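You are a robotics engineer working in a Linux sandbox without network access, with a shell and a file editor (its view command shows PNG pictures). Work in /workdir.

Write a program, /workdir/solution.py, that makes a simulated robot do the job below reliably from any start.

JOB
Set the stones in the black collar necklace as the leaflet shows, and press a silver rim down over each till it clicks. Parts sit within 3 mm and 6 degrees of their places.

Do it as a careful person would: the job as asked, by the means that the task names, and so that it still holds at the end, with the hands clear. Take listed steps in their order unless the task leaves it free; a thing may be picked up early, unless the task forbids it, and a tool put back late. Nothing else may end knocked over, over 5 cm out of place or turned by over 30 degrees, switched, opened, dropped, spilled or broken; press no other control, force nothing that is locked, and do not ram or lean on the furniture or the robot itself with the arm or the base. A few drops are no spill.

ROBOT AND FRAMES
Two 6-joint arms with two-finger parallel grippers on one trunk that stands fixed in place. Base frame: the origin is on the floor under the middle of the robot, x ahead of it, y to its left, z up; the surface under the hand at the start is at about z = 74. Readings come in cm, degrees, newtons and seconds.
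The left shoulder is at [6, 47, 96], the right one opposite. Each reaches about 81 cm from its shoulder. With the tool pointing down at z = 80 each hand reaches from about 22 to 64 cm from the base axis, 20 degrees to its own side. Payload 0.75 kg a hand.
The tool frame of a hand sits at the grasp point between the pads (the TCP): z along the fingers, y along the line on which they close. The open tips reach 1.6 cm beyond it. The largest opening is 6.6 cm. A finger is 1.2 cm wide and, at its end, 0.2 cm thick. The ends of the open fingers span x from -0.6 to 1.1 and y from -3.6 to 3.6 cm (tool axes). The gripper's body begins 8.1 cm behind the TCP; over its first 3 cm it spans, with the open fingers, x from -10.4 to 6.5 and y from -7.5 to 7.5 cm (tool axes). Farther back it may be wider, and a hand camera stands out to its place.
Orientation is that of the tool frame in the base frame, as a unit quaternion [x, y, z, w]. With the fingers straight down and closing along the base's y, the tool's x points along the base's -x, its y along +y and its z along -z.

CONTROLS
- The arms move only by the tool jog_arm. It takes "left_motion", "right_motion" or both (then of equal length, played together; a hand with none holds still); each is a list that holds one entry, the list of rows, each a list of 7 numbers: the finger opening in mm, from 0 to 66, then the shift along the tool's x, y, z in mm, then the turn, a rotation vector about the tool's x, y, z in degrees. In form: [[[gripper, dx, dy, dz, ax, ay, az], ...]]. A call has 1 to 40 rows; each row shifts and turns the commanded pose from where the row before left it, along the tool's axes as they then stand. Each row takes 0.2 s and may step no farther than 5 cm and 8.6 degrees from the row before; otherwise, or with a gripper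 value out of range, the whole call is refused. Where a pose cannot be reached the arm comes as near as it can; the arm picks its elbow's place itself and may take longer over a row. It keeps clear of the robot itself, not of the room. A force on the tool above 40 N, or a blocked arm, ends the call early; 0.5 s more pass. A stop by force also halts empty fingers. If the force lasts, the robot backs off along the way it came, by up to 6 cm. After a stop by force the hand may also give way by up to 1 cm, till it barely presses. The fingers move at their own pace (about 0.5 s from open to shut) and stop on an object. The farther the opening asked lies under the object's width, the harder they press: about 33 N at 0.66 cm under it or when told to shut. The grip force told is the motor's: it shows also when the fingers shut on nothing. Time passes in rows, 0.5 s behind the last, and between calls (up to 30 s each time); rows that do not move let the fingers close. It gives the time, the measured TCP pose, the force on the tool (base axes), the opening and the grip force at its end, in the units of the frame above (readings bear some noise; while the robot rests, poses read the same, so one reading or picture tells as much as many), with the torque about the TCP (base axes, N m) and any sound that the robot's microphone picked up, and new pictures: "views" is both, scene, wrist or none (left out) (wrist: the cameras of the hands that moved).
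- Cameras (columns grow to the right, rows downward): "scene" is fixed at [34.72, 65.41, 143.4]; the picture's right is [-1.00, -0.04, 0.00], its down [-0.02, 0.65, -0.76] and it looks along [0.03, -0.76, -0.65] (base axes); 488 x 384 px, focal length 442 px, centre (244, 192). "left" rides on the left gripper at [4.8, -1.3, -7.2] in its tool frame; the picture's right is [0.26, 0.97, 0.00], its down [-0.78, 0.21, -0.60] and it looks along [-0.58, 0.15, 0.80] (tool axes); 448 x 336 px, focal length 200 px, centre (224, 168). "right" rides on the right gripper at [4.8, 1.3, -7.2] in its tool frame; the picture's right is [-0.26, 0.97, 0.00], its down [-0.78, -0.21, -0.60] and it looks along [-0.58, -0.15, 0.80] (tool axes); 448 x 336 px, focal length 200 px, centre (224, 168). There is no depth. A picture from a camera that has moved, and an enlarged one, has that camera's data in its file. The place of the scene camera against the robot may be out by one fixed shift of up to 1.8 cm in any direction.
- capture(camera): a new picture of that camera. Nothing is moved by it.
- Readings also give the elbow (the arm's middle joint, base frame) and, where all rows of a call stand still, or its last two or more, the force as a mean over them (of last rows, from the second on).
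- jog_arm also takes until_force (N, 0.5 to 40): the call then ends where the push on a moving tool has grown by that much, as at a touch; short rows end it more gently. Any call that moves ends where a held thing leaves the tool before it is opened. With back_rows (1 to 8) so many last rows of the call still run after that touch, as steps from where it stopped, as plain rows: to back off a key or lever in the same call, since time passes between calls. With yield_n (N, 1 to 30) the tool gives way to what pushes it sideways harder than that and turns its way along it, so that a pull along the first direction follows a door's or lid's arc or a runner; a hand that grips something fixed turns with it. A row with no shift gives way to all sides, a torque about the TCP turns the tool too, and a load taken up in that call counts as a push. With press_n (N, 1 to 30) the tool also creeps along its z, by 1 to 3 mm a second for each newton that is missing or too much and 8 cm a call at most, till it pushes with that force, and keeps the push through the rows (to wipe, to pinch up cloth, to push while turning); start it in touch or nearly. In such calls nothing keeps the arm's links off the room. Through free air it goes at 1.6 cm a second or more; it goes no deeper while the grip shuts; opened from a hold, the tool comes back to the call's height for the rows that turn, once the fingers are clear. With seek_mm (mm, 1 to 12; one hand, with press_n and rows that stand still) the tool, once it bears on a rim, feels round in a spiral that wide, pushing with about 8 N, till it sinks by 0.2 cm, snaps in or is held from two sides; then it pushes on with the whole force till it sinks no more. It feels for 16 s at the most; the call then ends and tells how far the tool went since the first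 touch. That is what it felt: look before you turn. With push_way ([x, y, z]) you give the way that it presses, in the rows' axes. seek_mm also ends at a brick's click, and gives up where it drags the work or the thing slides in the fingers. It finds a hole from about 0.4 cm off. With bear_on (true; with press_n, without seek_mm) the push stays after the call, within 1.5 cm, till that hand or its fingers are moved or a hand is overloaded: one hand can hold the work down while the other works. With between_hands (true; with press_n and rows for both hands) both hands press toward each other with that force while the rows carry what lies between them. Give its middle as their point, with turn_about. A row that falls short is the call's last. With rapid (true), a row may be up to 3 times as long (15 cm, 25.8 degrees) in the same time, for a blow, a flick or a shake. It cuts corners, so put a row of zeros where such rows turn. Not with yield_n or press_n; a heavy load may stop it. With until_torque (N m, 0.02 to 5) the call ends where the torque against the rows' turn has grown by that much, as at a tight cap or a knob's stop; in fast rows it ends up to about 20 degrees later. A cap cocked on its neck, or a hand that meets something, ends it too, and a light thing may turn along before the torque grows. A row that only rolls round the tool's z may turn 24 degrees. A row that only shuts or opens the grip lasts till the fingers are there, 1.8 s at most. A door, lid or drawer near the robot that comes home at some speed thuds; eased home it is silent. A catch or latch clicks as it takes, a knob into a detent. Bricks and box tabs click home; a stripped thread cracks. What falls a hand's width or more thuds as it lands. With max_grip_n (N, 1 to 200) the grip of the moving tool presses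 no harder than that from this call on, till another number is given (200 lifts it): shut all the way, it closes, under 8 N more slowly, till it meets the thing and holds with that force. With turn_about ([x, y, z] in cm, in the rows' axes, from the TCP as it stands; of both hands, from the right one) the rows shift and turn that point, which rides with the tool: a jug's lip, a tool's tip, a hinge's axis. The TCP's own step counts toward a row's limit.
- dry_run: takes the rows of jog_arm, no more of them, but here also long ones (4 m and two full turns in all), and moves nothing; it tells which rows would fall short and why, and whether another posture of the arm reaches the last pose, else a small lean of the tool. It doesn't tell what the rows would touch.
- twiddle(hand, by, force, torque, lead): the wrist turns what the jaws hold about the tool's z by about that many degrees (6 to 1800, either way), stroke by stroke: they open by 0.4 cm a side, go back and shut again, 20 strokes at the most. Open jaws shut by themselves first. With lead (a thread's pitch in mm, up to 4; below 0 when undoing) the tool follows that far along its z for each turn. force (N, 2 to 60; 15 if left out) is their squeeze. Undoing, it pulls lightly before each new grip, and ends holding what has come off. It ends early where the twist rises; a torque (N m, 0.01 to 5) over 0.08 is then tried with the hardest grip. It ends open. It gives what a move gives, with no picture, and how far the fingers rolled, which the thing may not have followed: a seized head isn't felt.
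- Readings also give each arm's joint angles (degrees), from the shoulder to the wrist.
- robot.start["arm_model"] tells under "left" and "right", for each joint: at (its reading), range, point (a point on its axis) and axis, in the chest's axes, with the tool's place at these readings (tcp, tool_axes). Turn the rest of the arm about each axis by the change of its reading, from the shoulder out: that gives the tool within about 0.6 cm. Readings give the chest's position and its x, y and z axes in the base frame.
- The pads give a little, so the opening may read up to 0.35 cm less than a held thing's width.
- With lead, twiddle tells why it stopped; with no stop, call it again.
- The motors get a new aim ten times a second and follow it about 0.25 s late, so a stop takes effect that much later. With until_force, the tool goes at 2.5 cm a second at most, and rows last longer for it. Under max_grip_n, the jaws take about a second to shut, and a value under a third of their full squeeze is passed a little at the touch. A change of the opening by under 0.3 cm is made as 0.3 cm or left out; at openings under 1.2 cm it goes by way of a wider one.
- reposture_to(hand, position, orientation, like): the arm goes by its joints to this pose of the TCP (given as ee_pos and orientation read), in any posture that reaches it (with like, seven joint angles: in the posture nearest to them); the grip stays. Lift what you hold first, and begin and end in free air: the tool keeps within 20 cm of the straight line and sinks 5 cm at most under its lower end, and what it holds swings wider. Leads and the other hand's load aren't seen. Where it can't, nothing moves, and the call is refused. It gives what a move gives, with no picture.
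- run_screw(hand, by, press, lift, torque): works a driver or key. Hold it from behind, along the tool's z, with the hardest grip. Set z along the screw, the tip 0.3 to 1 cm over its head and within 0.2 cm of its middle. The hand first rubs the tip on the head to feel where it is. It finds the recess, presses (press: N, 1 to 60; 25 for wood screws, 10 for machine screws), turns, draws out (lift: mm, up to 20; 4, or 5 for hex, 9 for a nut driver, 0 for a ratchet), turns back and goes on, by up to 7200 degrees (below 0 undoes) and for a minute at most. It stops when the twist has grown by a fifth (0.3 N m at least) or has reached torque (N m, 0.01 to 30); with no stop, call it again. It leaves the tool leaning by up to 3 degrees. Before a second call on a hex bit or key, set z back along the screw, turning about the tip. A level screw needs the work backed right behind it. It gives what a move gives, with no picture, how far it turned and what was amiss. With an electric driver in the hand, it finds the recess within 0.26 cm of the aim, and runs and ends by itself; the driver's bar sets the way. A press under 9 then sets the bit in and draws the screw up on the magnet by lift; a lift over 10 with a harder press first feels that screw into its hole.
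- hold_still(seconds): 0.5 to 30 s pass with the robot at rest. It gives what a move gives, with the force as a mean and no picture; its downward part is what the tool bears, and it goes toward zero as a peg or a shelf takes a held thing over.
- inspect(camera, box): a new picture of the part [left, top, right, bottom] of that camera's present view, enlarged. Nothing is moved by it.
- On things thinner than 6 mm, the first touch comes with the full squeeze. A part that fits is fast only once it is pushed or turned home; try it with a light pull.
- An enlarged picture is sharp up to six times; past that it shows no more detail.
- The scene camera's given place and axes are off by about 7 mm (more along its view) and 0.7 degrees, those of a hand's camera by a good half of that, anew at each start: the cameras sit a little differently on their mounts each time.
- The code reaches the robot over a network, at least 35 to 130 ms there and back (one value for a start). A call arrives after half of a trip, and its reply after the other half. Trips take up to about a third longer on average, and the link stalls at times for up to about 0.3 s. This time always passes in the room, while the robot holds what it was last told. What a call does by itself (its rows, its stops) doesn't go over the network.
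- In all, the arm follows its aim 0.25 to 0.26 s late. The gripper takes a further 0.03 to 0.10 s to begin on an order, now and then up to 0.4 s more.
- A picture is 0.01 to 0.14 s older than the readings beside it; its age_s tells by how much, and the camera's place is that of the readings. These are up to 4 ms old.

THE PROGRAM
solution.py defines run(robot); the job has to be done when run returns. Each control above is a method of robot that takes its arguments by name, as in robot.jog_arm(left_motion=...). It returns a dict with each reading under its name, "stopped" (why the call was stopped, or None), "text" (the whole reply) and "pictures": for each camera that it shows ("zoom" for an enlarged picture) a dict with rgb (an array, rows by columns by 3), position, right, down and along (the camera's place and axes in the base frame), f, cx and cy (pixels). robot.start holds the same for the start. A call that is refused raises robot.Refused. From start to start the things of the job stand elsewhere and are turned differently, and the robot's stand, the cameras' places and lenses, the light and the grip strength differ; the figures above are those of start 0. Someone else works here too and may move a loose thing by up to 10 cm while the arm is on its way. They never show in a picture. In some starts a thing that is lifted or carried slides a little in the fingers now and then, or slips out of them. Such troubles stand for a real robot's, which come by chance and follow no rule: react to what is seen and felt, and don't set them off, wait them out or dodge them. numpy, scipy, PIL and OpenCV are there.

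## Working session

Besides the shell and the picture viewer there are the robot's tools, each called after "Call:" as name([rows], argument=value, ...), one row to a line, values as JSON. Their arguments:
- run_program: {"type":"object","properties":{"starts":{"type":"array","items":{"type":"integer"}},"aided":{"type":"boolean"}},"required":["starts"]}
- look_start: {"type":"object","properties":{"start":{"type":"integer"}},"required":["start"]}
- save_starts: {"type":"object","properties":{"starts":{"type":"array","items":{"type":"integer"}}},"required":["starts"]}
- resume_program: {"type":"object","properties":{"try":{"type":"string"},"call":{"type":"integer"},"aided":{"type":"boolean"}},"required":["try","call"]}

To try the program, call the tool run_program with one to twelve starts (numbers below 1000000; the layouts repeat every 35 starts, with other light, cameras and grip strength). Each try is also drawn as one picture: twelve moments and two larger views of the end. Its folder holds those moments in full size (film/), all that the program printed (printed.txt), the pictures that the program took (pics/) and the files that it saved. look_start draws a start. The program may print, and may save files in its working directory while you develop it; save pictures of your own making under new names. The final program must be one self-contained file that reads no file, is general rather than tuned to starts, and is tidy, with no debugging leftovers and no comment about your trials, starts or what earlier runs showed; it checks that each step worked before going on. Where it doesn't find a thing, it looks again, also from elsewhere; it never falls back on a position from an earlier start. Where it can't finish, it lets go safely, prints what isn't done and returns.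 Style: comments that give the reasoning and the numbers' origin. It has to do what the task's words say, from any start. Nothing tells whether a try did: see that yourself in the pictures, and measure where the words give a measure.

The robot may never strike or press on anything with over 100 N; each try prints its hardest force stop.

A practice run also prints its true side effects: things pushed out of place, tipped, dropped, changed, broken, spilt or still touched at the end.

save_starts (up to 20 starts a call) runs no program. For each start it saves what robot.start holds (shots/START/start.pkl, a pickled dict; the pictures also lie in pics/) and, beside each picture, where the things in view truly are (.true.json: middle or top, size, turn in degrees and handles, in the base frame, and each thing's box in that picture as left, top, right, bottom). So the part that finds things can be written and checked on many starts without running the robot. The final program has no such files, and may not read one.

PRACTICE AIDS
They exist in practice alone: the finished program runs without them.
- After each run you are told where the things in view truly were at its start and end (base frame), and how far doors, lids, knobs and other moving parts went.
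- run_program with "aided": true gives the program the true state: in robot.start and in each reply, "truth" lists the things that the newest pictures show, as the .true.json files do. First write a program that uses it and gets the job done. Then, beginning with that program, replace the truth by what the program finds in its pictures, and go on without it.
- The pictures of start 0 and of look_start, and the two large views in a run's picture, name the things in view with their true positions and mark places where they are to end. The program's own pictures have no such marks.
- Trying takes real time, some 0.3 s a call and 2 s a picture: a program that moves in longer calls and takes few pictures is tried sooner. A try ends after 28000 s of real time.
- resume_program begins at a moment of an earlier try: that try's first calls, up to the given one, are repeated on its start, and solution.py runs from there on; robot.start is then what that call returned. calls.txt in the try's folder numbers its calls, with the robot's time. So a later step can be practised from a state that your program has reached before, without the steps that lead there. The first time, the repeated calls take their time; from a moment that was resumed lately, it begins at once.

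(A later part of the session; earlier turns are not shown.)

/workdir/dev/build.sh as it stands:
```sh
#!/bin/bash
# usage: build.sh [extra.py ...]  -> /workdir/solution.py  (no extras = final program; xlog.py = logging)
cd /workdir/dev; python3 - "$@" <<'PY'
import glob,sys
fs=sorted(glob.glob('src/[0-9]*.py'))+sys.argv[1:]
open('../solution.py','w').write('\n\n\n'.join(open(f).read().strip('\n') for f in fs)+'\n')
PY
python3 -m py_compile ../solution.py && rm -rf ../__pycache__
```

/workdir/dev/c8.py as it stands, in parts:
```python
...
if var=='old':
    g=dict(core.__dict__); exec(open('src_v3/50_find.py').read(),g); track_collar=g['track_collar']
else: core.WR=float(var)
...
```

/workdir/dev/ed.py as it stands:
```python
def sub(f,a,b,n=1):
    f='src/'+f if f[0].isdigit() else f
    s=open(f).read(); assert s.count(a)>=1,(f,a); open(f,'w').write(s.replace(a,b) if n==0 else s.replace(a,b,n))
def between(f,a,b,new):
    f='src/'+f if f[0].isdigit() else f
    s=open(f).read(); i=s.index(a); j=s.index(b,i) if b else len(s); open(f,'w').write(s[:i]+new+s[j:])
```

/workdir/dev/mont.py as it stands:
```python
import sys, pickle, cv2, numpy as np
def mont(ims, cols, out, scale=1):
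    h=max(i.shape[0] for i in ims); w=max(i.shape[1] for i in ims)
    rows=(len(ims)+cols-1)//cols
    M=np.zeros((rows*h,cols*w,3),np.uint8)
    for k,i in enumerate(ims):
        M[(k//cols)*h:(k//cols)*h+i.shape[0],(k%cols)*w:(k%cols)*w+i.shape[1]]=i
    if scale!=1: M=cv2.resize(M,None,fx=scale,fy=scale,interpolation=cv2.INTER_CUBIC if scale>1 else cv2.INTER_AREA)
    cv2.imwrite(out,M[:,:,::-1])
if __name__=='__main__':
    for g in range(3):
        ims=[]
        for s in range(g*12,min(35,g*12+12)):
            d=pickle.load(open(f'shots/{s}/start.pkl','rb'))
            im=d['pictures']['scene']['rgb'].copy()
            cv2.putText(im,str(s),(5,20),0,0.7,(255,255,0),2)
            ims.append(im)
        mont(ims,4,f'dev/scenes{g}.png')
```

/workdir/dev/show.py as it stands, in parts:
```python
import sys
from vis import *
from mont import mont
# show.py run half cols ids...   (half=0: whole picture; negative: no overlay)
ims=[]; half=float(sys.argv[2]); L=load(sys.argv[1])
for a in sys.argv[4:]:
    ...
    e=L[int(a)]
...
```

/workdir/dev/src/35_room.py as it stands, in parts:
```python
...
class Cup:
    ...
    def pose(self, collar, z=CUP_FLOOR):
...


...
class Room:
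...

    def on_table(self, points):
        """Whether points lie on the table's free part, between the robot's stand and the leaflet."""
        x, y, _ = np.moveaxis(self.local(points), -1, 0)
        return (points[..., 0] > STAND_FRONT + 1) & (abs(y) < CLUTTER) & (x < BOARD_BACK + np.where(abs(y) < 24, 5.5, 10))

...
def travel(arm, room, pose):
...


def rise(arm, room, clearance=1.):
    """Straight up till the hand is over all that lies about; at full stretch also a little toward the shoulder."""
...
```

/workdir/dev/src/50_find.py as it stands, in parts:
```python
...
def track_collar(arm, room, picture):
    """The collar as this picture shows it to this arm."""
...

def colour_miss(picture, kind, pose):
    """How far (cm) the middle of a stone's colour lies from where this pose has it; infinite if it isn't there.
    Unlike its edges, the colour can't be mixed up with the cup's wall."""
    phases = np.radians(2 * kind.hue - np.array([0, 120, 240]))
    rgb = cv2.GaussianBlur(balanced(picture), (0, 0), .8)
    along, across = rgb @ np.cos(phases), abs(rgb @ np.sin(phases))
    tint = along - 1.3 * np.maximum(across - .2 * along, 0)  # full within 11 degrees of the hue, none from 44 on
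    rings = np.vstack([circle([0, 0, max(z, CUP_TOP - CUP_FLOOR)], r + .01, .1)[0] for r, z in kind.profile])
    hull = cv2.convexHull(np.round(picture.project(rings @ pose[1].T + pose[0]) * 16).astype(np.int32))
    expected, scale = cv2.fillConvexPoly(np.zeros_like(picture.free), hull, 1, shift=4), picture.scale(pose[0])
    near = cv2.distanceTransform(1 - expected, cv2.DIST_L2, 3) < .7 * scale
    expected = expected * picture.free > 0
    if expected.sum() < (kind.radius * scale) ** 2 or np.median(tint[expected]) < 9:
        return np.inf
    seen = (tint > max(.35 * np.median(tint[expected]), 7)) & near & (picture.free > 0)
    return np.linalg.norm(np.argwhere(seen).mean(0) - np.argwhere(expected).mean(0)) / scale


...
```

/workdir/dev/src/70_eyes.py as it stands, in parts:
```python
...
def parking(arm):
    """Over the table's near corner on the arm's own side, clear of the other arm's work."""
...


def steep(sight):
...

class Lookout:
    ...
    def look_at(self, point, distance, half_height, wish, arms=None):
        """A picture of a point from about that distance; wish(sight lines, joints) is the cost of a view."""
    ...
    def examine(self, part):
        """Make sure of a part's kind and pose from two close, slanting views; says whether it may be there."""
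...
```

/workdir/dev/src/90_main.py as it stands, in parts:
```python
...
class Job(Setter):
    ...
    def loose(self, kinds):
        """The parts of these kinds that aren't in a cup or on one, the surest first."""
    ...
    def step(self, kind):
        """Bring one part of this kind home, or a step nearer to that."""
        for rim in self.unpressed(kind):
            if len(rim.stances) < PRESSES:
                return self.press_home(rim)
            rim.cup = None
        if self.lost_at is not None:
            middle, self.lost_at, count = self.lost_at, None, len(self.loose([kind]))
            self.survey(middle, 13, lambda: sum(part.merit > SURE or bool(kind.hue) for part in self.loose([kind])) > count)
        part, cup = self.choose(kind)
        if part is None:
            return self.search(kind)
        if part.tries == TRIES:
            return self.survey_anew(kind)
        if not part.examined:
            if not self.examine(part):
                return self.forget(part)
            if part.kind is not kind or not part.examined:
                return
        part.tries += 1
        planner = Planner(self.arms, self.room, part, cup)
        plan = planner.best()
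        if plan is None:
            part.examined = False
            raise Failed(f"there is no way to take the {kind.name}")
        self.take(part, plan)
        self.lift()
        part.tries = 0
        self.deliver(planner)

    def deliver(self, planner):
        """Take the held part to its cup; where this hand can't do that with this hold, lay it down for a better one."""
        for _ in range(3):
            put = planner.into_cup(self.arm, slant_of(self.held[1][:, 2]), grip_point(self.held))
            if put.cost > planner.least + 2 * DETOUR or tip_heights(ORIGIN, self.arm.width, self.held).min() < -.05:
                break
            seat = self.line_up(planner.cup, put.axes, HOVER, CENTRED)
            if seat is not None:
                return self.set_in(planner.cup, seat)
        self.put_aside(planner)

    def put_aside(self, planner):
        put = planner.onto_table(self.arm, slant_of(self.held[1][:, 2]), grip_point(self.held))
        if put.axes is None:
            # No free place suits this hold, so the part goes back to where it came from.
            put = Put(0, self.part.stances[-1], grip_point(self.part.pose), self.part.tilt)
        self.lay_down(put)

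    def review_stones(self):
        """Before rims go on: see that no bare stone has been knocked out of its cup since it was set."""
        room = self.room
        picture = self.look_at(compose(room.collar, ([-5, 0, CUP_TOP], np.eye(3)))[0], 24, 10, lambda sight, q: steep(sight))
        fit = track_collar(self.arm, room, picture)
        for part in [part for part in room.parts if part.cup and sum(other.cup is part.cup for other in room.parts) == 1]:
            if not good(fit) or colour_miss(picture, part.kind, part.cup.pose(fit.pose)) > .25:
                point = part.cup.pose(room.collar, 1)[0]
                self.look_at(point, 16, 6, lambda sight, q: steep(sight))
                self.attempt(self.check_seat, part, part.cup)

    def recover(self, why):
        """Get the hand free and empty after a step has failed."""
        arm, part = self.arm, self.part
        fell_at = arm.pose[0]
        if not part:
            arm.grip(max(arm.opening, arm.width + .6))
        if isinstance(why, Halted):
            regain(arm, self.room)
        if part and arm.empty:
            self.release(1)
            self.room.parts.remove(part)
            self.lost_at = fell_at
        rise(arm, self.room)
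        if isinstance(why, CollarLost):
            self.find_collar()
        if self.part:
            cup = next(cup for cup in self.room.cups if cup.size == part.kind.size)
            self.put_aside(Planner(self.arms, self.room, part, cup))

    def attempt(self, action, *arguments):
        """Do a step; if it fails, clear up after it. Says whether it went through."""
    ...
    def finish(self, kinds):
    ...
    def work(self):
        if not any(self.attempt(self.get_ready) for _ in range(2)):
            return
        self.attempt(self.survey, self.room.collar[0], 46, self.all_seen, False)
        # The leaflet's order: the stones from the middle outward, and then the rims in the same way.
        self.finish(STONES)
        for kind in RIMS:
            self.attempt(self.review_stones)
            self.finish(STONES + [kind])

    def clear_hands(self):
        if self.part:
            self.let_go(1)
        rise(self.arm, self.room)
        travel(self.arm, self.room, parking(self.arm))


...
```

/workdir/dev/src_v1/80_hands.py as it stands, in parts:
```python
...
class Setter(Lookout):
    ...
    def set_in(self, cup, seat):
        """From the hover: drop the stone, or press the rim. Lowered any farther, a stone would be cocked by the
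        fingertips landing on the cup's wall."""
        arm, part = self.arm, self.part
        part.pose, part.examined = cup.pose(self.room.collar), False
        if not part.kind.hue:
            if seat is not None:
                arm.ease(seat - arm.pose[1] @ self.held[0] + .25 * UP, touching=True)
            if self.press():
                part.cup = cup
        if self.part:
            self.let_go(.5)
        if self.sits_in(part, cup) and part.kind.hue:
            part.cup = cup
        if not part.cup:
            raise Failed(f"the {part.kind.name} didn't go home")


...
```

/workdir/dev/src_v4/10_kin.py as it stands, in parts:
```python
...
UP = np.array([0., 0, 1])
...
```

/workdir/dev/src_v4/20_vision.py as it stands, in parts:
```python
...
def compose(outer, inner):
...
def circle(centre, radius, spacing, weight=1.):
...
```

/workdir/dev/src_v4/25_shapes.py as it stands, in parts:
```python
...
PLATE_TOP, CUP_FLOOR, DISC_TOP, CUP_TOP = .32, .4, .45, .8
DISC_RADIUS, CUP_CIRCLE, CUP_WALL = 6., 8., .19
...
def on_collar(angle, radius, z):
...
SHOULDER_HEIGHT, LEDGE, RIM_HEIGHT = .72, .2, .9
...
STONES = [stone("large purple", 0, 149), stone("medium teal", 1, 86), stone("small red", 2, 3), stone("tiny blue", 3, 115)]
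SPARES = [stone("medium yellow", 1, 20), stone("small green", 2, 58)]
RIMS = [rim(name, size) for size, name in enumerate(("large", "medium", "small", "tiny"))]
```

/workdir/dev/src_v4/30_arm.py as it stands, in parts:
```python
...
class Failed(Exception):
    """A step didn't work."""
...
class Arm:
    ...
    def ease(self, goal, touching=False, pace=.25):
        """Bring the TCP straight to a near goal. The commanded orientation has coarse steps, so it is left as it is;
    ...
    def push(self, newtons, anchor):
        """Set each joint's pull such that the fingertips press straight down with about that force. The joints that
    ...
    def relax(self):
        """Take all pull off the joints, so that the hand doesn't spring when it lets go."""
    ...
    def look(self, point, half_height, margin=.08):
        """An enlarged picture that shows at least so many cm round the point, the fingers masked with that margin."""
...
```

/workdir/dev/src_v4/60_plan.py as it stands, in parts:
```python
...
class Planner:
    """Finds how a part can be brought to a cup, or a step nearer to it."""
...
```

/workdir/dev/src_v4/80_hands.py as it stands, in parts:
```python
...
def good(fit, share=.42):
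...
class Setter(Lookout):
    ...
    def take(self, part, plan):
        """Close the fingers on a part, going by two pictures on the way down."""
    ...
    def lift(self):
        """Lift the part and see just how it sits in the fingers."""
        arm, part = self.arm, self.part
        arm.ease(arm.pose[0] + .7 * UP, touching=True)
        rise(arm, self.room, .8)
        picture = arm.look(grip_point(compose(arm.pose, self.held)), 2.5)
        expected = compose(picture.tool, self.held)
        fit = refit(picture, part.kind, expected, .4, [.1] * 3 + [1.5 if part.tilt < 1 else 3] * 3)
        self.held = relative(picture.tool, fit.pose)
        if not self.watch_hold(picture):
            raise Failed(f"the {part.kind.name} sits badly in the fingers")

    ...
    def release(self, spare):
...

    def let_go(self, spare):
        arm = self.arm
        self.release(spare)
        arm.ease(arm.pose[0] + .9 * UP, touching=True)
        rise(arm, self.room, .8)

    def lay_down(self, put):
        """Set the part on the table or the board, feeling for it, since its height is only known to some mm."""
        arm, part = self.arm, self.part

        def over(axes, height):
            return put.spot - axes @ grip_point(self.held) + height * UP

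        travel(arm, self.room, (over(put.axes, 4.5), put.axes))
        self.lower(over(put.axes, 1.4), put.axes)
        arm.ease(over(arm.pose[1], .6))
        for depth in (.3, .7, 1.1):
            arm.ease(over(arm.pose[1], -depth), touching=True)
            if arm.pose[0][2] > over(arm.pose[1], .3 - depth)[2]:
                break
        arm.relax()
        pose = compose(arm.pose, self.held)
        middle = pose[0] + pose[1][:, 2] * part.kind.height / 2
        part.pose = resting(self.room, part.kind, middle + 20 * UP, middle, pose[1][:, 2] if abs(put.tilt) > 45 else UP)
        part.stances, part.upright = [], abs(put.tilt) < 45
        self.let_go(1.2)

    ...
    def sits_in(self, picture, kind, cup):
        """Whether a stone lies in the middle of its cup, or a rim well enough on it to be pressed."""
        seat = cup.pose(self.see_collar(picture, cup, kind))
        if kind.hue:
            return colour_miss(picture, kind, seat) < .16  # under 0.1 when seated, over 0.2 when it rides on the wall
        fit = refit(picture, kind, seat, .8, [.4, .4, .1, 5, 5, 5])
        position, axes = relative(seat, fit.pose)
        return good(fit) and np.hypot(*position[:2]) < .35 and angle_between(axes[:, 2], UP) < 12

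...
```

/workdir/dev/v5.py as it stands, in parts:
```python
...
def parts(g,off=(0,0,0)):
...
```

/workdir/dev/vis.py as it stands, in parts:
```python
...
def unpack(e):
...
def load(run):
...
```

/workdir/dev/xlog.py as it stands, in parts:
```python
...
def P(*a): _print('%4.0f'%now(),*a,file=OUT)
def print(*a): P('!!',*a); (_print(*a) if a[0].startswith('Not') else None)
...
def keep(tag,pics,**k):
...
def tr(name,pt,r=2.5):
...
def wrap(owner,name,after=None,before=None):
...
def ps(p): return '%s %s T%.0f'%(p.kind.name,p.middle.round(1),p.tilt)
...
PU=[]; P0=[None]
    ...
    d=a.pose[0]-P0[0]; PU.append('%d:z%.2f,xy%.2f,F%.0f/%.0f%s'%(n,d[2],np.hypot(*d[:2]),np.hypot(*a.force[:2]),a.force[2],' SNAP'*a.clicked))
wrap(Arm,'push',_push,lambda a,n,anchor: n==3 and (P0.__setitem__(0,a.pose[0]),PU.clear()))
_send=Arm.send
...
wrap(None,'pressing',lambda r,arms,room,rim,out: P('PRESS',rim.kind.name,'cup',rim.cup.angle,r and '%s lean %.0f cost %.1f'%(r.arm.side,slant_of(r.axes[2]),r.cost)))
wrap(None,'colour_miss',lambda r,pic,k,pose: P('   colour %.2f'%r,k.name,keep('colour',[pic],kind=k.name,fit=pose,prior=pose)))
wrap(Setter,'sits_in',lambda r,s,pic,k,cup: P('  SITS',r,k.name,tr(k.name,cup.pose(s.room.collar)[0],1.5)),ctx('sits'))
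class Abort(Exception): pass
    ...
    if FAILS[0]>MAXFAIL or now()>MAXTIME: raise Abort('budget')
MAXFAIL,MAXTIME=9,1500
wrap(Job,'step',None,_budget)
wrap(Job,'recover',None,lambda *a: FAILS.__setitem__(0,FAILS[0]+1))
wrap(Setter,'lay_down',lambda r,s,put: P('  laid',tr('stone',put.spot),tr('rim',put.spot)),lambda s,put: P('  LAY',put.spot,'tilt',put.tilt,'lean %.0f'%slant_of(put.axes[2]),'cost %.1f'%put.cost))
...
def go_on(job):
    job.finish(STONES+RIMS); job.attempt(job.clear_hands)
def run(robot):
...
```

View /workdir/dev/m.png

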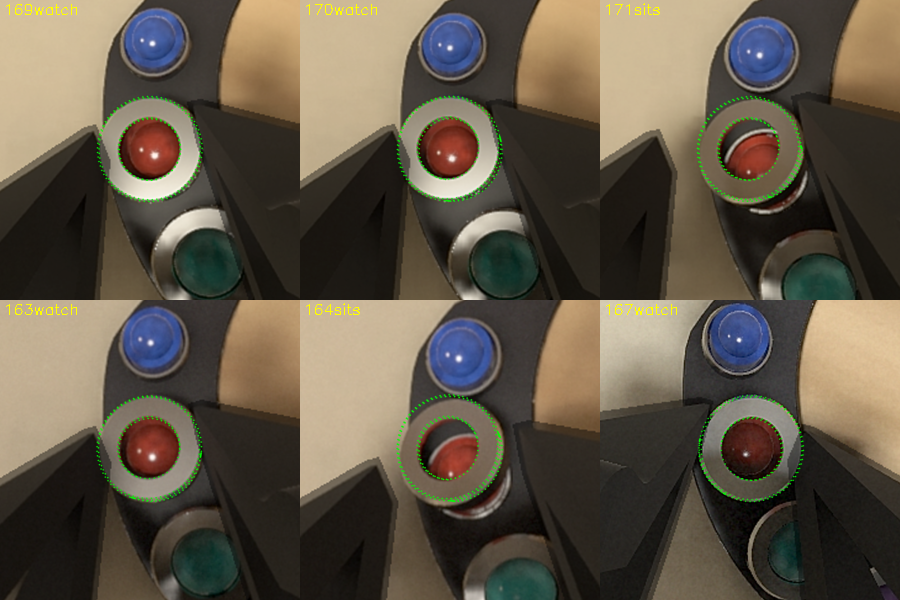

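```bash
cd /workdir/dev; cat mkres.py; cat > x18.py <<'E'
# diagnostic: pictures through the press; stop after the first press
def _snap(tag):
    s=JOB[0]; a=s.arm; pic=a.look(compose(a.pose,(UP*1.4,np.eye(3)))[0],4)
    P('   DIAG',tag,keep(tag,[pic],pt=compose(a.pose,(UP*1.4,np.eye(3)))[0]),a.pose[0],'w',a.width,a.force,tr('rim',a.pose[0],2.5))
INP=[0]
wrap(Setter,'press',lambda *a: INP.__setitem__(0,0),lambda *a: INP.__setitem__(0,1))
wrap(Arm,'ease',lambda *a,**k: INP[0] and _snap('ease'))
wrap(Arm,'push',lambda *a,**k: INP[0] and _snap('push'))
wrap(Arm,'relax',lambda *a,**k: INP[0] and _snap('relax'))
wrap(Arm,'grip',lambda *a,**k: INP[0] and _snap('open'))
def _stop(*a): raise Abort()
wrap(Setter,'check_seat',None,_stop)
E
python3 mkres.py 029_start42 480; ./build.sh xlog.py xres.py x18.py; sed -n 478,483p ../runs/029_start42/calls.txt
```

```text
import sys,pickle,base64,glob
d=glob.glob(f'/workdir/runs/*{sys.argv[1]}')[-1]; n=int(sys.argv[2]); S=pickle.load(open(d+'/states.pkl','rb'))
open('xres.py','w').write('RESUME=%d,%r\n'%(n,base64.b64encode(S[n])))
478 716.3 s jog_arm
479 716.4 s inspect
480 716.5 s inspect
481 720.8 s jog_arm
482 724.1 s jog_arm
483 724.2 s inspect
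```

Call:
resume_program(try="029_start42", call=480, aided=true)

```text
start 42: the program ran to its end; ended at 775 s after 39 calls; force stops 0; side effects: none; picture: runs/030_start42/film.png
truly, at the start (base frame, cm): large purple stone middle [39.9, 26.5, 74.7], turned 131.0 degrees; medium teal stone middle [29.0, 13.1, 74.6], turned -25.0 degrees; medium teal stone middle [54.4, 31.9, 74.6], turned 41.0 degrees; small red stone middle [38.8, -5.2, 74.6], turned -146.0 degrees; small red stone middle [63.9, 16.7, 75.7], turned 74.0 degrees; tiny blue stone middle [63.6, 12.9, 75.6], turned -53.0 degrees; tiny blue stone middle [42.3, 7.1, 75.6], turned 173.0 degrees; large silver rim middle [32.7, -14.1, 74.4], turned -65.0 degrees; medium silver rim middle [41.6, 2.4, 75.5], turned 19.0 degrees; medium silver rim middle [58.9, -35.6, 74.4], turned -23.0 degrees; small silver rim middle [57.5, -19.1, 75.5], turned 35.0 degrees; small silver rim middle [42.4, -24.5, 75.5], turned -17.0 degrees; tiny silver rim middle [63.0, -22.8, 75.5], turned -115.0 degrees; tiny silver rim middle [34.2, 4.6, 74.4], turned -8.0 degrees; medium yellow stone middle [46.0, 18.8, 75.7], turned -90.0 degrees; black collar necklace middle [55.2, 0.0, 75.5], turned -90.0 degrees
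truly, at the end (base frame, cm): large purple stone middle [49.1, -0.2, 76.2], turned -76.0 degrees; medium teal stone middle [50.1, -3.8, 76.1], turned -46.0 degrees; medium teal stone middle [50.0, 3.4, 76.1], turned -70.0 degrees; small red stone middle [52.3, -6.3, 76.1], turned -155.0 degrees; small red stone middle [52.0, 6.0, 76.1], turned 111.0 degrees; tiny blue stone middle [54.7, 7.5, 76.0], turned -53.0 degrees; tiny blue stone middle [55.1, -7.7, 76.0], turned 167.0 degrees; large silver rim middle [49.2, -0.2, 75.9], turned 57.0 degrees; medium silver rim middle [49.9, 3.4, 75.9], turned 32.0 degrees; small silver rim middle [51.6, 6.1, 76.3], turned -43.0 degrees; tiny silver rim middle [63.0, -22.8, 75.5], turned -115.0 degrees; tiny silver rim middle [34.2, 4.6, 74.4], turned -8.0 degrees; black collar necklace middle [55.2, 0.0, 75.5], turned -88.0 degrees; collar stone board middle [53.5, 0.0, 74.8], turned -90.0 degrees; medium yellow stone middle [46.0, 18.8, 75.7], turned -90.0 degrees; small green stone middle [59.0, 24.1, 75.7], turned -90.0 degrees
abort
```

```bash
cd /workdir/dev; cat ../runs/030_start42/out.txt | cut -c1-200; ids=$(grep DIAG ../runs/030_start42/out.txt | grep -oE "#[0-9]+" | tr -d '#'); python3 show.py 030_start42 3 4 $ids
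```

```text
 716 STEP call 480
 728  identify #0 small  T1 m7.1 | tiny r T14 m-1.2 | small  T177 m-5.2 0.51/22.6 0.60/22.7
 728   recognised small rim T1 lead 8.6
 728 examined True True small rim [ 58.3 -19.5  75.5] T0 <small [57.5, -19.1, 75.5] T0>
 728 PLAN small rim [ 58.3 -19.5  75.5] T0 cup 51.45 right cost 5.4 slant 39 lean 39 pad [-0.   0.   1.4] open 3.9
 735   refit take #1 0.63/21.7 [ 0.03 -0.05  0.12] 0.1
 737   refit take #2 0.62/21.6 [-0.03  0.04  0.  ] 0.3
 742   took w -0.08 off pad [0.08 0.   0.07] tipgap 0.26
 745   refit lift #3 0.61/18.9 [-0.04 -0.02  0.05] 2.3
 745   lifted #4 0.62/18.8 0.64/18.7 0.06 1 tipgap 0.15
 756    over #5 0.73/18.8 0.73/18.7 0.03 1 collar 0.80/28.8 [0.06 0.08 3.57]
 757    over #6 0.75/18.6 0.73/18.8 0.05 1 collar 0.84/29.7 [ 0.15 -0.02  2.19]
 759    over #7 0.71/18.7 0.75/18.8 0.10 3 collar 0.90/29.1 [-0.07 -0.04  0.66]
 761    DIAG ease #8 [52.51  5.31 77.44] w 2.62 [-16.2 -20.9   5.2] <small [52.1, 6.2, 76.1] T1>
 762    DIAG push #9 [52.48  5.28 77.43] w 2.62 [-1.2 -2.7  8.3] <small [52.1, 6.2, 76.1] T0>
 764    DIAG push #10 [52.41  5.23 77.42] w 2.62 [ -8.1 -11.6  13.6] <small [52.0, 6.1, 76.1] T0>
 766    DIAG push #11 [52.24  5.09 77.22] w 2.62 [ -9.9 -12.6  18.9] <small [51.9, 6.0, 76.0] T0>
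 768    DIAG relax #12 [52.41  5.35 77.78] w 2.62 [-14.6 -18.3   2.7] <small [52.1, 6.3, 76.6] T0>
 770    DIAG open #13 [52.46  5.41 77.9 ] w 3.14 [-15.3 -19.3   2.9] <small [51.6, 6.1, 76.3] T16>
 772    DIAG ease #14 [52.65  5.53 79.32] w 3.14 [-10.6 -13.6  -1.4] 
 775   press grip False 3:z-0.01,xy0.05,F3/8 8:z-0.02,xy0.14,F14/14 13:z-0.22,xy0.35,F16/19 <small [51.6, 6.1, 76.3] T16>
 775 ABORT
```

View /workdir/dev/m.png

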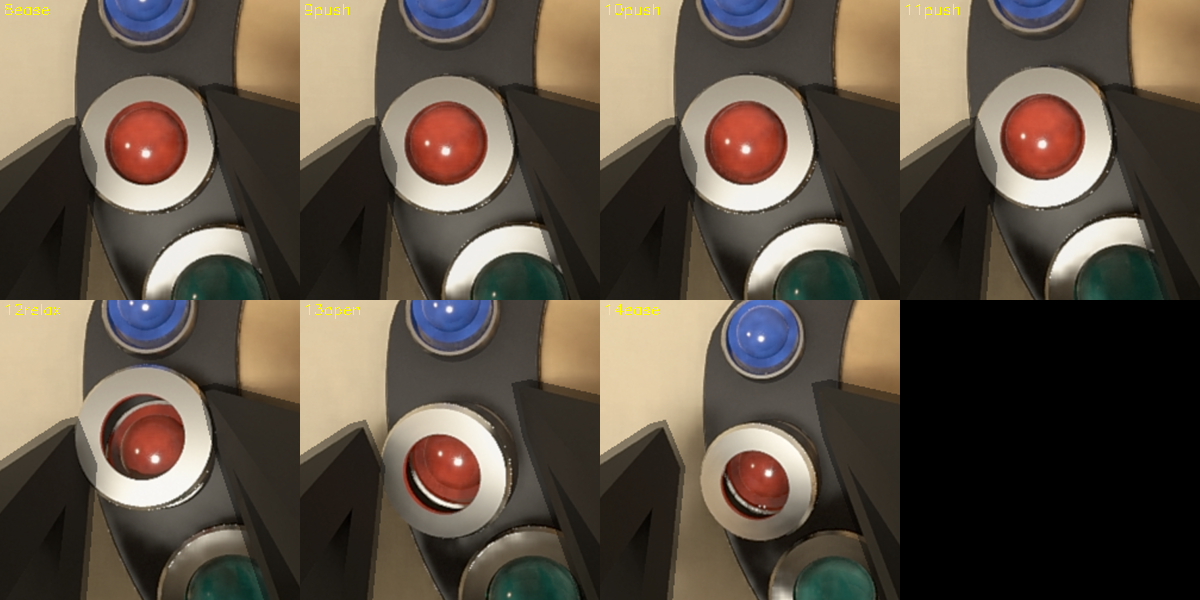

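```bash
cd /workdir/dev; python3 - <<'E'
from ed import *
sub('80_hands.py','''            arm.relax()
            self.let_go(.5 if self.part else 0)
''','''            if self.part:
                # A light push stays on till the fingers are open, or the hand may spring back and take the rim along.
                arm.push(3, arm.q)
                self.release(.6)
            arm.relax()
            self.withdraw()
''')
sub('80_hands.py','''    def let_go(self, spare):
        arm = self.arm
        self.release(spare)
        arm.ease(arm.pose[0] + .9 * UP, touching=True)
        rise(arm, self.room, .8)
''','''    def withdraw(self):
        """Up and away, the first cm slowly."""
        self.arm.ease(self.arm.pose[0] + .9 * UP, touching=True)
        rise(self.arm, self.room, .8)

    def let_go(self, spare):
        self.release(spare)
        self.withdraw()
''')
sub('80_hands.py','''        arm.ease(arm.pose[0] + .7 * UP, touching=True)
        rise(arm, self.room, .8)
        picture''','''        self.withdraw()
        picture''')
E
./build.sh xlog.py xres.py x18.py
```

```text
(no output)
```

Call:
resume_program(try="029_start42", call=480, aided=true)

```text
start 42: the program ran to its end; ended at 777 s after 43 calls; force stops 0; side effects: none; picture: runs/031_start42/film.png
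truly, at the start (base frame, cm): large purple stone middle [39.9, 26.5, 74.7], turned 131.0 degrees; medium teal stone middle [29.0, 13.1, 74.6], turned -25.0 degrees; medium teal stone middle [54.4, 31.9, 74.6], turned 41.0 degrees; small red stone middle [38.8, -5.2, 74.6], turned -146.0 degrees; small red stone middle [63.9, 16.7, 75.7], turned 74.0 degrees; tiny blue stone middle [63.6, 12.9, 75.6], turned -53.0 degrees; tiny blue stone middle [42.3, 7.1, 75.6], turned 173.0 degrees; large silver rim middle [32.7, -14.1, 74.4], turned -65.0 degrees; medium silver rim middle [41.6, 2.4, 75.5], turned 19.0 degrees; medium silver rim middle [58.9, -35.6, 74.4], turned -23.0 degrees; small silver rim middle [57.5, -19.1, 75.5], turned 35.0 degrees; small silver rim middle [42.4, -24.5, 75.5], turned -17.0 degrees; tiny silver rim middle [63.0, -22.8, 75.5], turned -115.0 degrees; tiny silver rim middle [34.2, 4.6, 74.4], turned -8.0 degrees; medium yellow stone middle [46.0, 18.8, 75.7], turned -90.0 degrees; black collar necklace middle [55.2, 0.0, 75.5], turned -90.0 degrees
truly, at the end (base frame, cm): large purple stone middle [49.1, -0.3, 76.2], turned -75.0 degrees; medium teal stone middle [49.9, 3.3, 76.1], turned -69.0 degrees; small red stone middle [51.9, 6.0, 76.1], turned 111.0 degrees; tiny blue stone middle [54.6, 7.5, 76.0], turned -52.0 degrees; large silver rim middle [49.2, -0.3, 75.9], turned 57.0 degrees; medium silver rim middle [49.9, 3.3, 75.9], turned 33.0 degrees; small silver rim middle [51.9, 6.0, 76.1], turned -13.0 degrees; tiny silver rim middle [63.0, -22.8, 75.5], turned -115.0 degrees; tiny silver rim middle [34.2, 4.6, 74.4], turned -8.0 degrees; black collar necklace middle [55.2, 0.0, 75.5], turned -88.0 degrees; collar stone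 board middle [53.5, 0.0, 74.8], turned -90.0 degrees; medium yellow stone middle [46.0, 18.8, 75.7], turned -90.0 degrees; small green stone middle [59.0, 24.1, 75.7], turned -90.0 degrees; collar leaflet middle [79.6, 2.0, 87.3], turned -97.0 degrees
abort
```

```bash
cd /workdir/dev; tail -14 ../runs/031_start42/out.txt | cut -c1-200
```

```text
 757    over #5 0.72/18.7 0.73/18.9 0.07 1 collar 0.81/28.7 [ 0.09 -0.05  3.86]
 759    over #6 0.71/18.6 0.76/18.0 0.10 3 collar 0.86/28.5 [-0.09  0.06  1.57]
 760    over #7 0.70/18.7 0.73/19.0 0.14 3 collar 0.87/30.5 [ 0.09 -0.15  0.79]
 761    over #8 0.70/18.8 0.80/18.1 0.13 3 collar 0.87/29.8 [-0.   -0.07  0.73]
 763    DIAG ease #9 [52.62  5.37 77.55] w 2.62 [-13.6 -19.4   4.4] <small [52.1, 6.2, 76.1] T1>
 764    DIAG push #10 [52.59  5.36 77.51] w 2.62 [2.7 3.4 7.6] <small [52.1, 6.2, 76.1] T0>
 766    DIAG push #11 [52.46  5.28 77.49] w 2.62 [-1.6 -3.8 12.6] <small [52.0, 6.1, 76.0] T0>
 768    DIAG push #12 [52.25  5.11 77.22] w 2.62 [-2.1 -2.9 17.5] <small [51.9, 6.0, 76.0] T0>
 770    DIAG push #13 [52.24  5.11 77.19] w 2.62 [ 8.7 13.2  8.4] <small [51.9, 6.0, 76.1] T0>
 771    DIAG open #14 [52.21  5.14 77.15] w 3.2 [ 9.7 12.9  7. ] <small [51.9, 6.0, 76.1] T0>
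 774    DIAG relax #15 [52.24  5.14 77.15] w 3.2 [ 4.8  7.3 -0.8] <small [51.9, 6.0, 76.1] T0>
 775    DIAG ease #16 [52.25  5.07 78.07] w 3.2 [-5.4 -6.9 -3. ] <small [51.9, 6.0, 76.1] T0>
 777   press grip False 3:z-0.03,xy0.01,F16/8 <small [51.9, 6.0, 76.1] T0>
 777 ABORT
```

```bash
cd /workdir/dev; python3 - <<'E'
from ed import *
# --- colour of a stone under its rim
sub('50_find.py','''def colour_miss(picture, kind, pose):''','''def colour_miss(picture, kind, pose, rimmed=False):''')
sub('50_find.py','''    rings = np.vstack([circle([0, 0, max(z, CUP_TOP - CUP_FLOOR)], r + .01, .1)[0] for r, z in kind.profile])
''','''    lip, radius = (RIM_HEIGHT, kind.radius - LEDGE) if rimmed else (CUP_TOP - CUP_FLOOR, kind.radius)
    rings = np.vstack([circle([0, 0, max(z, lip)], min(r, radius) + .01, .1)[0] for r, z in kind.profile])
''')
sub('50_find.py','''expected.sum() < (kind.radius * scale) ** 2''','''expected.sum() < (radius * scale) ** 2''')
E
cat > d2.py <<'E'
from vis import *
import glob
out=[]
for d in sorted(glob.glob('/workdir/runs/02[89]_start*')):
    L=pickle.load(open(d+'/log.pkl','rb')); r=[]
    # last review picture: all but the tiny stones carry rims
    idx=[i for i,e in enumerate(L) if e['tag']=='colour' and e['kind'].startswith('tiny')]
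    t=None
    for i in idx[::-1]:
        p=unpack(L[i]['pics'][0])
        if np.linalg.norm(p.pose[0]-L[i]['fit'][0])>20: t=i;break
    e=L[t]; p=unpack(e['pics'][0]); room=Room(e['collar']); 
    # collar pose from the logged seat
    best=min(((np.linalg.norm(c.pose(room.collar)[0]-e['fit'][0]),k) for k,c in enumerate(room.cups)))[1]
    loc=on_collar(room.cups[best].angle,CUP_CIRCLE,CUP_FLOOR); col=(e['fit'][0]-e['fit'][1]@loc,e['fit'][1])
    print(d[-11:],' '.join('%.2f'%colour_miss(p,STONES[c.size],c.pose(col),c.size<3) for c in room.cups))
E
python3 d2.py
```

```text
028_start11 0.04 0.05 0.02 0.01 0.03 0.07 0.09
028_start14 0.04 0.01 0.02 inf 0.01 inf inf
028_start18 0.07 0.03 0.04 0.04 0.03 0.08 0.04
028_start19 0.01 0.02 0.02 0.01 0.03 0.04 inf
028_start20 0.01 0.04 0.03 0.02 0.01 inf inf
028_start22 0.02 0.02 0.01 0.04 inf inf 0.04
028_start23 0.01 0.01 0.01 0.01 0.01 inf 0.09
/028_start4 0.05 0.03 0.02 0.14 0.02 0.05 inf
/028_start5 0.01 0.01 0.02 0.02 0.01 0.01 inf
/028_start6 0.03 0.01 0.01 0.03 0.01 0.04 0.06
/028_start8 0.03 0.01 0.03 0.01 0.02 inf inf
/028_start9 0.03 0.02 0.01 0.03 0.01 0.06 0.07
029_start35 0.05 0.01 0.02 0.05 0.01 0.04 inf
029_start36 0.01 0.03 0.03 0.04 0.02 0.03 0.06
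029_start38 0.04 0.01 0.02 0.01 inf inf inf
029_start42 0.01 0.01 0.01 0.03 0.02 inf 0.04
029_start51 0.04 0.05 0.01 0.05 0.01 0.05 0.03
029_start52 0.03 0.02 0.01 0.07 0.00 0.03 inf
029_start56 0.01 0.01 0.02 0.01 0.00 inf inf
029_start59 0.02 0.02 0.01 inf 0.02 0.05 inf
029_start60 0.00 0.04 0.01 0.07 0.03 0.10 0.09
029_start61 0.01 0.02 0.01 0.06 0.01 0.04 inf
029_start62 0.02 0.02 0.01 0.06 0.01 0.04 0.08
029_start63 0.02 0.02 0.01 0.00 0.12 inf 0.05
```

```bash
cd /workdir/dev; python3 - <<'E'
from ed import *
sub('35_room.py','''    def on_table(self, points):''','''    def rimmed(self, cup):
        return any(part.cup is cup and not part.kind.hue for part in self.parts)

    def on_table(self, points):''')
sub('80_hands.py','''            return colour_miss(picture, kind, seat) < .16  # under 0.1 when seated, over 0.2 when it rides on the wall
''','''            # Under 0.1 cm when it is seated, over 0.2 when it rides on the wall.
            return colour_miss(picture, kind, seat, self.room.rimmed(cup)) < .16
''')
between('90_main.py','        part.tries += 1\n','    def deliver(self, planner):','''        part.tries += 1
        planner = Planner(self.arms, self.room, part, cup)
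        if self.pick_up(planner):
            self.deliver(planner)
        else:
            self.make_room(part)

    def pick_up(self, planner):
        """Says whether there was a way to."""
        plan = planner.best()
        if plan:
            self.take(planner.part, plan)
            self.lift()
            self.part.tries = 0
        return plan is not None

    def planner_for(self, part):
        """For a part that is only to be laid aside, any cup of its size will do."""
        return Planner(self.arms, self.room, part, next(cup for cup in self.room.cups if cup.size == part.kind.size))

    def make_room(self, part):
        """No hand gets at this part: see if its neighbours are really there, and lay the nearest one aside."""
        def apart(other):
            return np.linalg.norm(other.middle - part.middle)

        neighbours = sorted((other for other in self.loose(STONES + RIMS) if other is not part and apart(other) < 7), key=apart)
        phantoms = [other for other in neighbours if not other.examined and not self.examine(other)]
        for other in phantoms:
            self.room.parts.remove(other)
        if phantoms:
            return
        for planner in (self.planner_for(other) for other in neighbours if other.examined):
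            if self.pick_up(planner):
                return self.put_aside(planner)
        part.examined = False
        raise Failed(f"there is no way to take the {part.kind.name}")

''')
between('90_main.py','    def review_stones(self):','    def recover(self, why):','''    def view_collar(self, distance):
        middle = compose(self.room.collar, ([-5, 0, CUP_TOP], np.eye(3)))[0]
        return self.look_at(middle, distance, 10, lambda sight, q: steep(sight))

    def review_stones(self, rimmed):
        """See that the bare stones, or those under rims, are still in their cups: at a glance, and in doubt from near."""
        room, picture = self.room, self.view_collar(24)
        fit = track_collar(self.arm, room, picture)
        for part in [part for part in room.parts if part.cup and part.kind.hue and room.rimmed(part.cup) == rimmed]:
            if not good(fit) or colour_miss(picture, part.kind, part.cup.pose(fit.pose), rimmed) > .25:
                point = part.cup.pose(room.collar, 1)[0]
                self.look_at(point, 16, 6, lambda sight, q: steep(sight))
                self.attempt(self.check_seat, part, part.cup)

''')
sub('90_main.py','''            cup = next(cup for cup in self.room.cups if cup.size == part.kind.size)
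            self.put_aside(Planner(self.arms, self.room, part, cup))
''','''            self.put_aside(self.planner_for(part))
''')
sub('90_main.py','''            self.attempt(self.review_stones)
            self.finish(STONES + [kind])
''','''            self.attempt(self.review_stones, False)
            self.finish(STONES + [kind])
        self.attempt(self.review_stones, True)
''')
sub('90_main.py','''    def clear_hands(self):
        if self.part:
            self.let_go(1)
        rise(self.arm, self.room)
        travel(self.arm, self.room, parking(self.arm))
''','''    def clear_hands(self):
        """One hand is parked already; the other stands back so far that its fingertips are over 25 cm from the work."""
        if self.part:
            self.let_go(1)
        self.view_collar(36)
''')
sub('xlog.py',"lambda a,n,anchor: n==3 and (P0.__setitem__(0,a.pose[0]),PU.clear()))","lambda a,n,anchor: PU or P0.__setitem__(0,a.pose[0]))\nwrap(Setter,'press',None,lambda *a: PU.clear())")
sub('xlog.py',"lambda r,pic,k,pose: P('   colour","lambda r,pic,k,pose,*a: P('   colour")
sub('xlog.py',"wrap(Job,'step',None,_budget)","wrap(Job,'step',None,_budget)\nwrap(Job,'make_room',None,lambda s,p: P('!! MAKE ROOM',ps(p)))")
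sub('xlog.py',"MAXFAIL,MAXTIME=9,1500","MAXFAIL,MAXTIME=14,2200")
sub('xlog.py',"job.finish(STONES+RIMS); job.attempt(job.clear_hands)","job.finish(STONES+RIMS); job.attempt(job.review_stones,True); job.attempt(job.clear_hands)")
E
sed -n 66,215p src/90_main.py
```

```text
        return part, min(cups, key=lambda cup: np.linalg.norm(cup.pose(room.collar)[0] - part.middle))

    def step(self, kind):
        """Bring one part of this kind home, or a step nearer to that."""
        for rim in self.unpressed(kind):
            if len(rim.stances) < PRESSES:
                return self.press_home(rim)
            rim.cup = None
        if self.lost_at is not None:
            middle, self.lost_at, count = self.lost_at, None, len(self.loose([kind]))
            self.survey(middle, 13, lambda: sum(part.merit > SURE or bool(kind.hue) for part in self.loose([kind])) > count)
        part, cup = self.choose(kind)
        if part is None:
            return self.search(kind)
        if part.tries == TRIES:
            return self.survey_anew(kind)
        if not part.examined:
            if not self.examine(part):
                return self.forget(part)
            if part.kind is not kind or not part.examined:
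                return
        part.tries += 1
        planner = Planner(self.arms, self.room, part, cup)
        if self.pick_up(planner):
            self.deliver(planner)
        else:
            self.make_room(part)

    def pick_up(self, planner):
        """Says whether there was a way to."""
        plan = planner.best()
        if plan:
            self.take(planner.part, plan)
            self.lift()
            self.part.tries = 0
        return plan is not None

    def planner_for(self, part):
        """For a part that is only to be laid aside, any cup of its size will do."""
        return Planner(self.arms, self.room, part, next(cup for cup in self.room.cups if cup.size == part.kind.size))

    def make_room(self, part):
        """No hand gets at this part: see if its neighbours are really there, and lay the nearest one aside."""
        def apart(other):
            return np.linalg.norm(other.middle - part.middle)

        neighbours = sorted((other for other in self.loose(STONES + RIMS) if other is not part and apart(other) < 7), key=apart)
        phantoms = [other for other in neighbours if not other.examined and not self.examine(other)]
        for other in phantoms:
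            self.room.parts.remove(other)
        if phantoms:
            return
        for planner in (self.planner_for(other) for other in neighbours if other.examined):
            if self.pick_up(planner):
                return self.put_aside(planner)
        part.examined = False
        raise Failed(f"there is no way to take the {part.kind.name}")

    def deliver(self, planner):
        """Take the held part to its cup; where this hand can't do that with this hold, lay it down for a better one."""
        for _ in range(3):
            put = planner.into_cup(self.arm, slant_of(self.held[1][:, 2]), grip_point(self.held))
            if put.cost > planner.least + 2 * DETOUR or tip_heights(ORIGIN, self.arm.width, self.held).min() < -.05:
                break
            seat = self.line_up(planner.cup, put.axes, HOVER, CENTRED)
            if seat is not None:
                return self.set_in(planner.cup, seat)
        self.put_aside(planner)

    def put_aside(self, planner):
        put = planner.onto_table(self.arm, slant_of(self.held[1][:, 2]), grip_point(self.held))
        if put.axes is None:
            # No free place suits this hold, so the part goes back to where it came from.
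            put = Put(0, self.part.stances[-1], grip_point(self.part.pose), self.part.tilt)
        self.lay_down(put)

    def view_collar(self, distance):
        middle = compose(self.room.collar, ([-5, 0, CUP_TOP], np.eye(3)))[0]
        return self.look_at(middle, distance, 10, lambda sight, q: steep(sight))

    def review_stones(self, rimmed):
        """See that the bare stones, or those under rims, are still in their cups: at a glance, and in doubt from near."""
        room, picture = self.room, self.view_collar(24)
        fit = track_collar(self.arm, room, picture)
        for part in [part for part in room.parts if part.cup and part.kind.hue and room.rimmed(part.cup) == rimmed]:
            if not good(fit) or colour_miss(picture, part.kind, part.cup.pose(fit.pose), rimmed) > .25:
                point = part.cup.pose(room.collar, 1)[0]
                self.look_at(point, 16, 6, lambda sight, q: steep(sight))
                self.attempt(self.check_seat, part, part.cup)

    def recover(self, why):
        """Get the hand free and empty after a step has failed."""
        arm, part = self.arm, self.part
        fell_at = arm.pose[0]
        if not part:
            arm.grip(max(arm.opening, arm.width + .6))
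        if isinstance(why, Halted):
            regain(arm, self.room)
        if part and arm.empty:
            self.release(1)
            self.room.parts.remove(part)
            self.lost_at = fell_at
        rise(arm, self.room)
        if isinstance(why, CollarLost):
            self.find_collar()
        if self.part:
            self.put_aside(self.planner_for(part))

    def attempt(self, action, *arguments):
        """Do a step; if it fails, clear up after it. Says whether it went through."""
        try:
            action(*arguments)
            return True
        except Failed as failure:
            why = failure
        for _ in range(3):
            print(f"Trying again: {why}.")
            try:
                self.recover(why)
                break
            except Failed as failure:
                why = failure
        return False

    def finish(self, kinds):
        for kind in kinds:
            while (self.open_cups(kind) or self.unpressed(kind)) and self.steps_left[kind] > 0:
                self.steps_left[kind] -= 1
                self.attempt(self.step, kind)

    def work(self):
        if not any(self.attempt(self.get_ready) for _ in range(2)):
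            return
        self.attempt(self.survey, self.room.collar[0], 46, self.all_seen, False)
        # The leaflet's order: the stones from the middle outward, and then the rims in the same way.
        self.finish(STONES)
        for kind in RIMS:
            self.attempt(self.review_stones, False)
            self.finish(STONES + [kind])
        self.attempt(self.review_stones, True)

    def clear_hands(self):
        """One hand is parked already; the other stands back so far that its fingertips are over 25 cm from the work."""
        if self.part:
            self.let_go(1)
        self.view_collar(36)


def run(robot):
    job = Job(robot)
```

```bash
cd /workdir/dev; python3 - <<'E'
from ed import *
sub('90_main.py','''self.loose(STONES + RIMS) if other is not part and apart(other) < 7), key=apart)''','''self.loose(STONES + RIMS + SPARES) if 0 < apart(other) < 7), key=apart)''')
sub('90_main.py','''for other in neighbours if other.examined):''','''for other in neighbours if other.examined and other.kind not in SPARES):''')
E
cat > x19.py <<'E'
def go_on(job):
    if FORCE:
        # pretend that the first plan is impossible, to try laying a neighbour aside
        real=Planner.best; n=[0]
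        def best(s):
            n[0]+=1
            return None if n[0]==2 else real(s)
        Planner.best=best
    job.finish(STONES); job.attempt(job.clear_hands)
FORCE=True
E
python3 mkres.py 029_start52 214; ./build.sh xlog.py xres.py x19.py
```

```text
(no output)
```

Call:
resume_program(try="029_start52", call=214, aided=true)

```text
start 52: the program ran to its end; ended at 821 s after 257 calls; force stops 0; side effects: none; picture: runs/032_start52/film.png
truly, at the start (base frame, cm): large purple stone middle [42.2, -5.6, 75.8], turned 176.0 degrees; medium teal stone middle [45.4, 21.6, 75.7], turned 141.0 degrees; medium teal stone middle [41.6, 8.6, 75.7], turned 89.0 degrees; small red stone middle [32.1, 15.9, 74.6], turned 64.0 degrees; small red stone middle [63.4, 6.4, 75.7], turned 17.0 degrees; tiny blue stone middle [52.7, 22.9, 75.6], turned 38.0 degrees; tiny blue stone middle [59.9, 6.6, 75.6], turned -127.0 degrees; large silver rim middle [35.1, -10.6, 74.4], turned 77.0 degrees; medium silver rim middle [57.7, -28.8, 75.5], turned -47.0 degrees; medium silver rim middle [51.9, -40.4, 74.4], turned 27.0 degrees; small silver rim middle [63.6, -19.4, 75.5], turned -117.0 degrees; small silver rim middle [36.5, 7.8, 74.4], turned -164.0 degrees; tiny silver rim middle [44.6, -32.5, 75.5], turned -24.0 degrees; medium yellow stone middle [46.0, 13.8, 75.7], turned -90.0 degrees; black collar necklace middle [55.2, -5.0, 75.5], turned -90.0 degrees; collar stone board middle [53.5, -5.0, 74.8], turned -90.0 degrees
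truly, at the end (base frame, cm): large purple stone middle [49.1, -5.0, 76.2], turned -80.0 degrees; medium teal stone middle [50.0, -1.4, 76.1], turned -23.0 degrees; medium teal stone middle [50.0, -8.6, 76.1], turned 21.0 degrees; small red stone middle [52.1, 1.2, 76.1], turned -86.0 degrees; small red stone middle [52.1, -11.2, 76.1], turned 137.0 degrees; tiny blue stone middle [54.8, 2.6, 76.1], turned -89.0 degrees; tiny blue stone middle [54.8, -12.6, 76.1], turned 27.0 degrees; large silver rim middle [35.1, -10.6, 74.4], turned 77.0 degrees; medium silver rim middle [57.7, -28.8, 75.5], turned -47.0 degrees; medium silver rim middle [51.9, -40.4, 74.4], turned 27.0 degrees; small silver rim middle [63.6, -19.4, 75.5], turned -117.0 degrees; small silver rim middle [36.5, 7.8, 74.4], turned -164.0 degrees; tiny silver rim middle [33.7, -16.9, 74.4], turned -135.0 degrees; tiny silver rim middle [44.6, -32.5, 75.5], turned -24.0 degrees; black collar necklace middle [55.2, -5.0, 75.5], turned -90.0 degrees; collar stone board middle [53.5, -5.0, 74.8], turned -90.0 degrees
```

```bash
cd /workdir/dev; grep -v "over \|identify" ../runs/032_start52/out.txt | cut -c1-200 | head -80
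```

```text
 372 STEP call 214
 384   recognised small red stone T1 lead 8.2
 384 examined True True small red stone [64.   6.9 75.6] T0 <small [63.4, 6.4, 75.7] T0>
 384 !! MAKE ROOM small red stone [64.   6.9 75.6] T0
 395   recognised medium rim T138 lead 1.7
 395 examined True False medium rim [63.5  9.2 76.3] T138 
 407   recognised tiny blue stone T90 lead 0.4
 407 examined False False tiny blue stone [60.4  6.9 75.5] T1 
 407 STEP call 226
 407 !! MAKE ROOM small red stone [64.   6.9 75.6] T0
 415   recognised tiny rim T136 lead 1.4
 415 examined False False medium rim [63.5  9.2 76.3] T138 
 415 STEP call 230
 415 PLAN small red stone [64.   6.9 75.6] T0 cup -51.45 left cost 20.9 slant 39 lean 39 pad [-0.   0.   1.4] open 3.1
 420   refit take #4 0.85/12.1 [ 0.03 -0.05  0.05] 0.4
 422   refit take #5 0.81/11.7 [ 0.    0.02 -0.  ] 0.4
 428   took w -0.15 off pad [ 0.05  0.   -0.  ] tipgap 0.22
 433   refit lift #6 0.80/8.6 [ 0.01 -0.02 -0.02] 0.6
 433   lifted #7 0.80/8.6 0.77/8.4 0.13 6 tipgap 0.23
 433   LAY [30.    0.   74.57] tilt -10 lean 28 cost 16.4
 454   laid <small [29.3, -0.2, 74.6] T0> 
 454 STEP call 251
 462   recognised small red stone T1 lead 10.6
 462 examined True True small red stone [30.  -0.1 74.5] T0 <small [29.3, -0.2, 74.6] T0>
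 462 PLAN small red stone [30.  -0.1 74.5] T0 cup -51.45 right cost 2.7 slant 27 lean 27 pad [-0.   0.   1.4] open 3.1
 472   refit take #9 0.90/12.3 [-0.06 -0.01  0.07] 0.1
 473   refit take #10 0.89/11.2 [ 0.03 -0.01 -0.07] 0.2
 479   took w -0.12 off pad [-0.02  0.    0.09] tipgap 0.35
 482   refit lift #11 0.85/8.3 [-0.04 -0.    0.08] 0.2
 482   lifted #12 0.84/8.3 0.84/8.5 0.03 2 tipgap 0.27
 497    collar 0.83/34.2 [ 0.04 -0.01  0.07]
 497    colour 0.04 small red stone #17
 497   SITS True small red stone <small [52.1, -11.2, 76.1] T0>
 497 STEP call 279
 510   recognised tiny blue stone T1 lead 6.3
 510 examined True True tiny blue stone [53.3 23.2 75.6] T0 <tiny [52.7, 22.9, 75.6] T0>
 510 PLAN tiny blue stone [53.3 23.2 75.6] T0 cup 73.95 left cost 2.9 slant 30 lean 30 pad [-0.   0.   1.4] open 2.8
 514   refit take #19 0.89/9.3 [-0.11  0.02 -0.01] 0.1
 516   refit take #20 0.90/10.0 [-0.01 -0.01  0.01] 0.2
 520   took w -0.11 off pad [-0.01  0.    0.11] tipgap 0.36
 524   refit lift #21 0.85/7.2 [ 0.01 -0.01 -0.04] 0.3
 524   lifted #22 0.85/7.2 0.86/7.3 0.05 4 tipgap 0.39
 548    collar 0.83/26.7 [-0.05  0.06 -0.01]
 548    colour 0.06 tiny blue stone #30
 548   SITS True tiny blue stone <tiny [54.8, 2.6, 76.1] T0>
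 548 STEP call 313
 728 survey [57.69 -4.75 75.03] 60 meyel 47,14 T1 m7; smgre 60,20 T1 m6; smrim 37,8 T12 m10; tiblu 62,12 T178 m4; larim 36,-11 T1 m12; tirim 34,-17 T5 m8; tirim 45,-32 T11 m9; merim 53,-40 T7 m9; meri
 728 STEP call 417
 737   recognised tiny blue stone T1 lead 5.3
 737 examined True True tiny blue stone [62.  11.9 75.6] T0 <tiny [61.4, 11.5, 75.6] T0>
 737 PLAN tiny blue stone [62.  11.9 75.6] T0 cup -73.95 left cost 18.2 slant 30 lean 30 pad [-0.   0.   1.4] open 2.8
 746   refit take #83 0.87/9.3 [-0.03 -0.04 -0.01] 0.1
 748   refit take #84 0.91/10.0 [-0.03  0.02  0.02] 0.1
 753   took w -0.11 off pad [-0.2   0.   -0.06] tipgap 0.30
 759   refit lift #85 0.89/7.2 [ 0.01 -0.03 -0.02] 0.8
 759   lifted #86 0.89/7.2 0.90/7.2 0.01 0 tipgap 0.31
 759   LAY [30.    0.   74.43] tilt 0 lean 30 cost 15.4
 775   laid <tiny [29.3, -0.1, 74.5] T0> 
 775 STEP call 442
 783   recognised tiny blue stone T1 lead 9.0
 783 examined True True tiny blue stone [29.9 -0.1 74.5] T0 <tiny [29.3, -0.1, 74.5] T0>
 783 PLAN tiny blue stone [29.9 -0.1 74.5] T0 cup -73.95 right cost 2.6 slant 27 lean 27 pad [-0.   0.   1.4] open 2.8
 793   refit take #88 0.93/9.3 [-0.02  0.01  0.05] 0.1
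 795   refit take #89 0.89/10.0 [-0.01 -0.01 -0.  ] 0.2
 799   took w -0.15 off pad [0.07 0.   0.1 ] tipgap 0.32
 803   refit lift #90 0.85/6.8 [ 0.06 -0.03 -0.01] 0.1
 803   lifted #91 0.85/6.8 0.86/6.9 0.05 2 tipgap 0.32
 817    collar 0.86/25.0 [-0.04 -0.06 -0.11]
 817    colour 0.05 tiny blue stone #96
 817   SITS True tiny blue stone <tiny [54.8, -12.6, 76.1] T0>
 820 END
```

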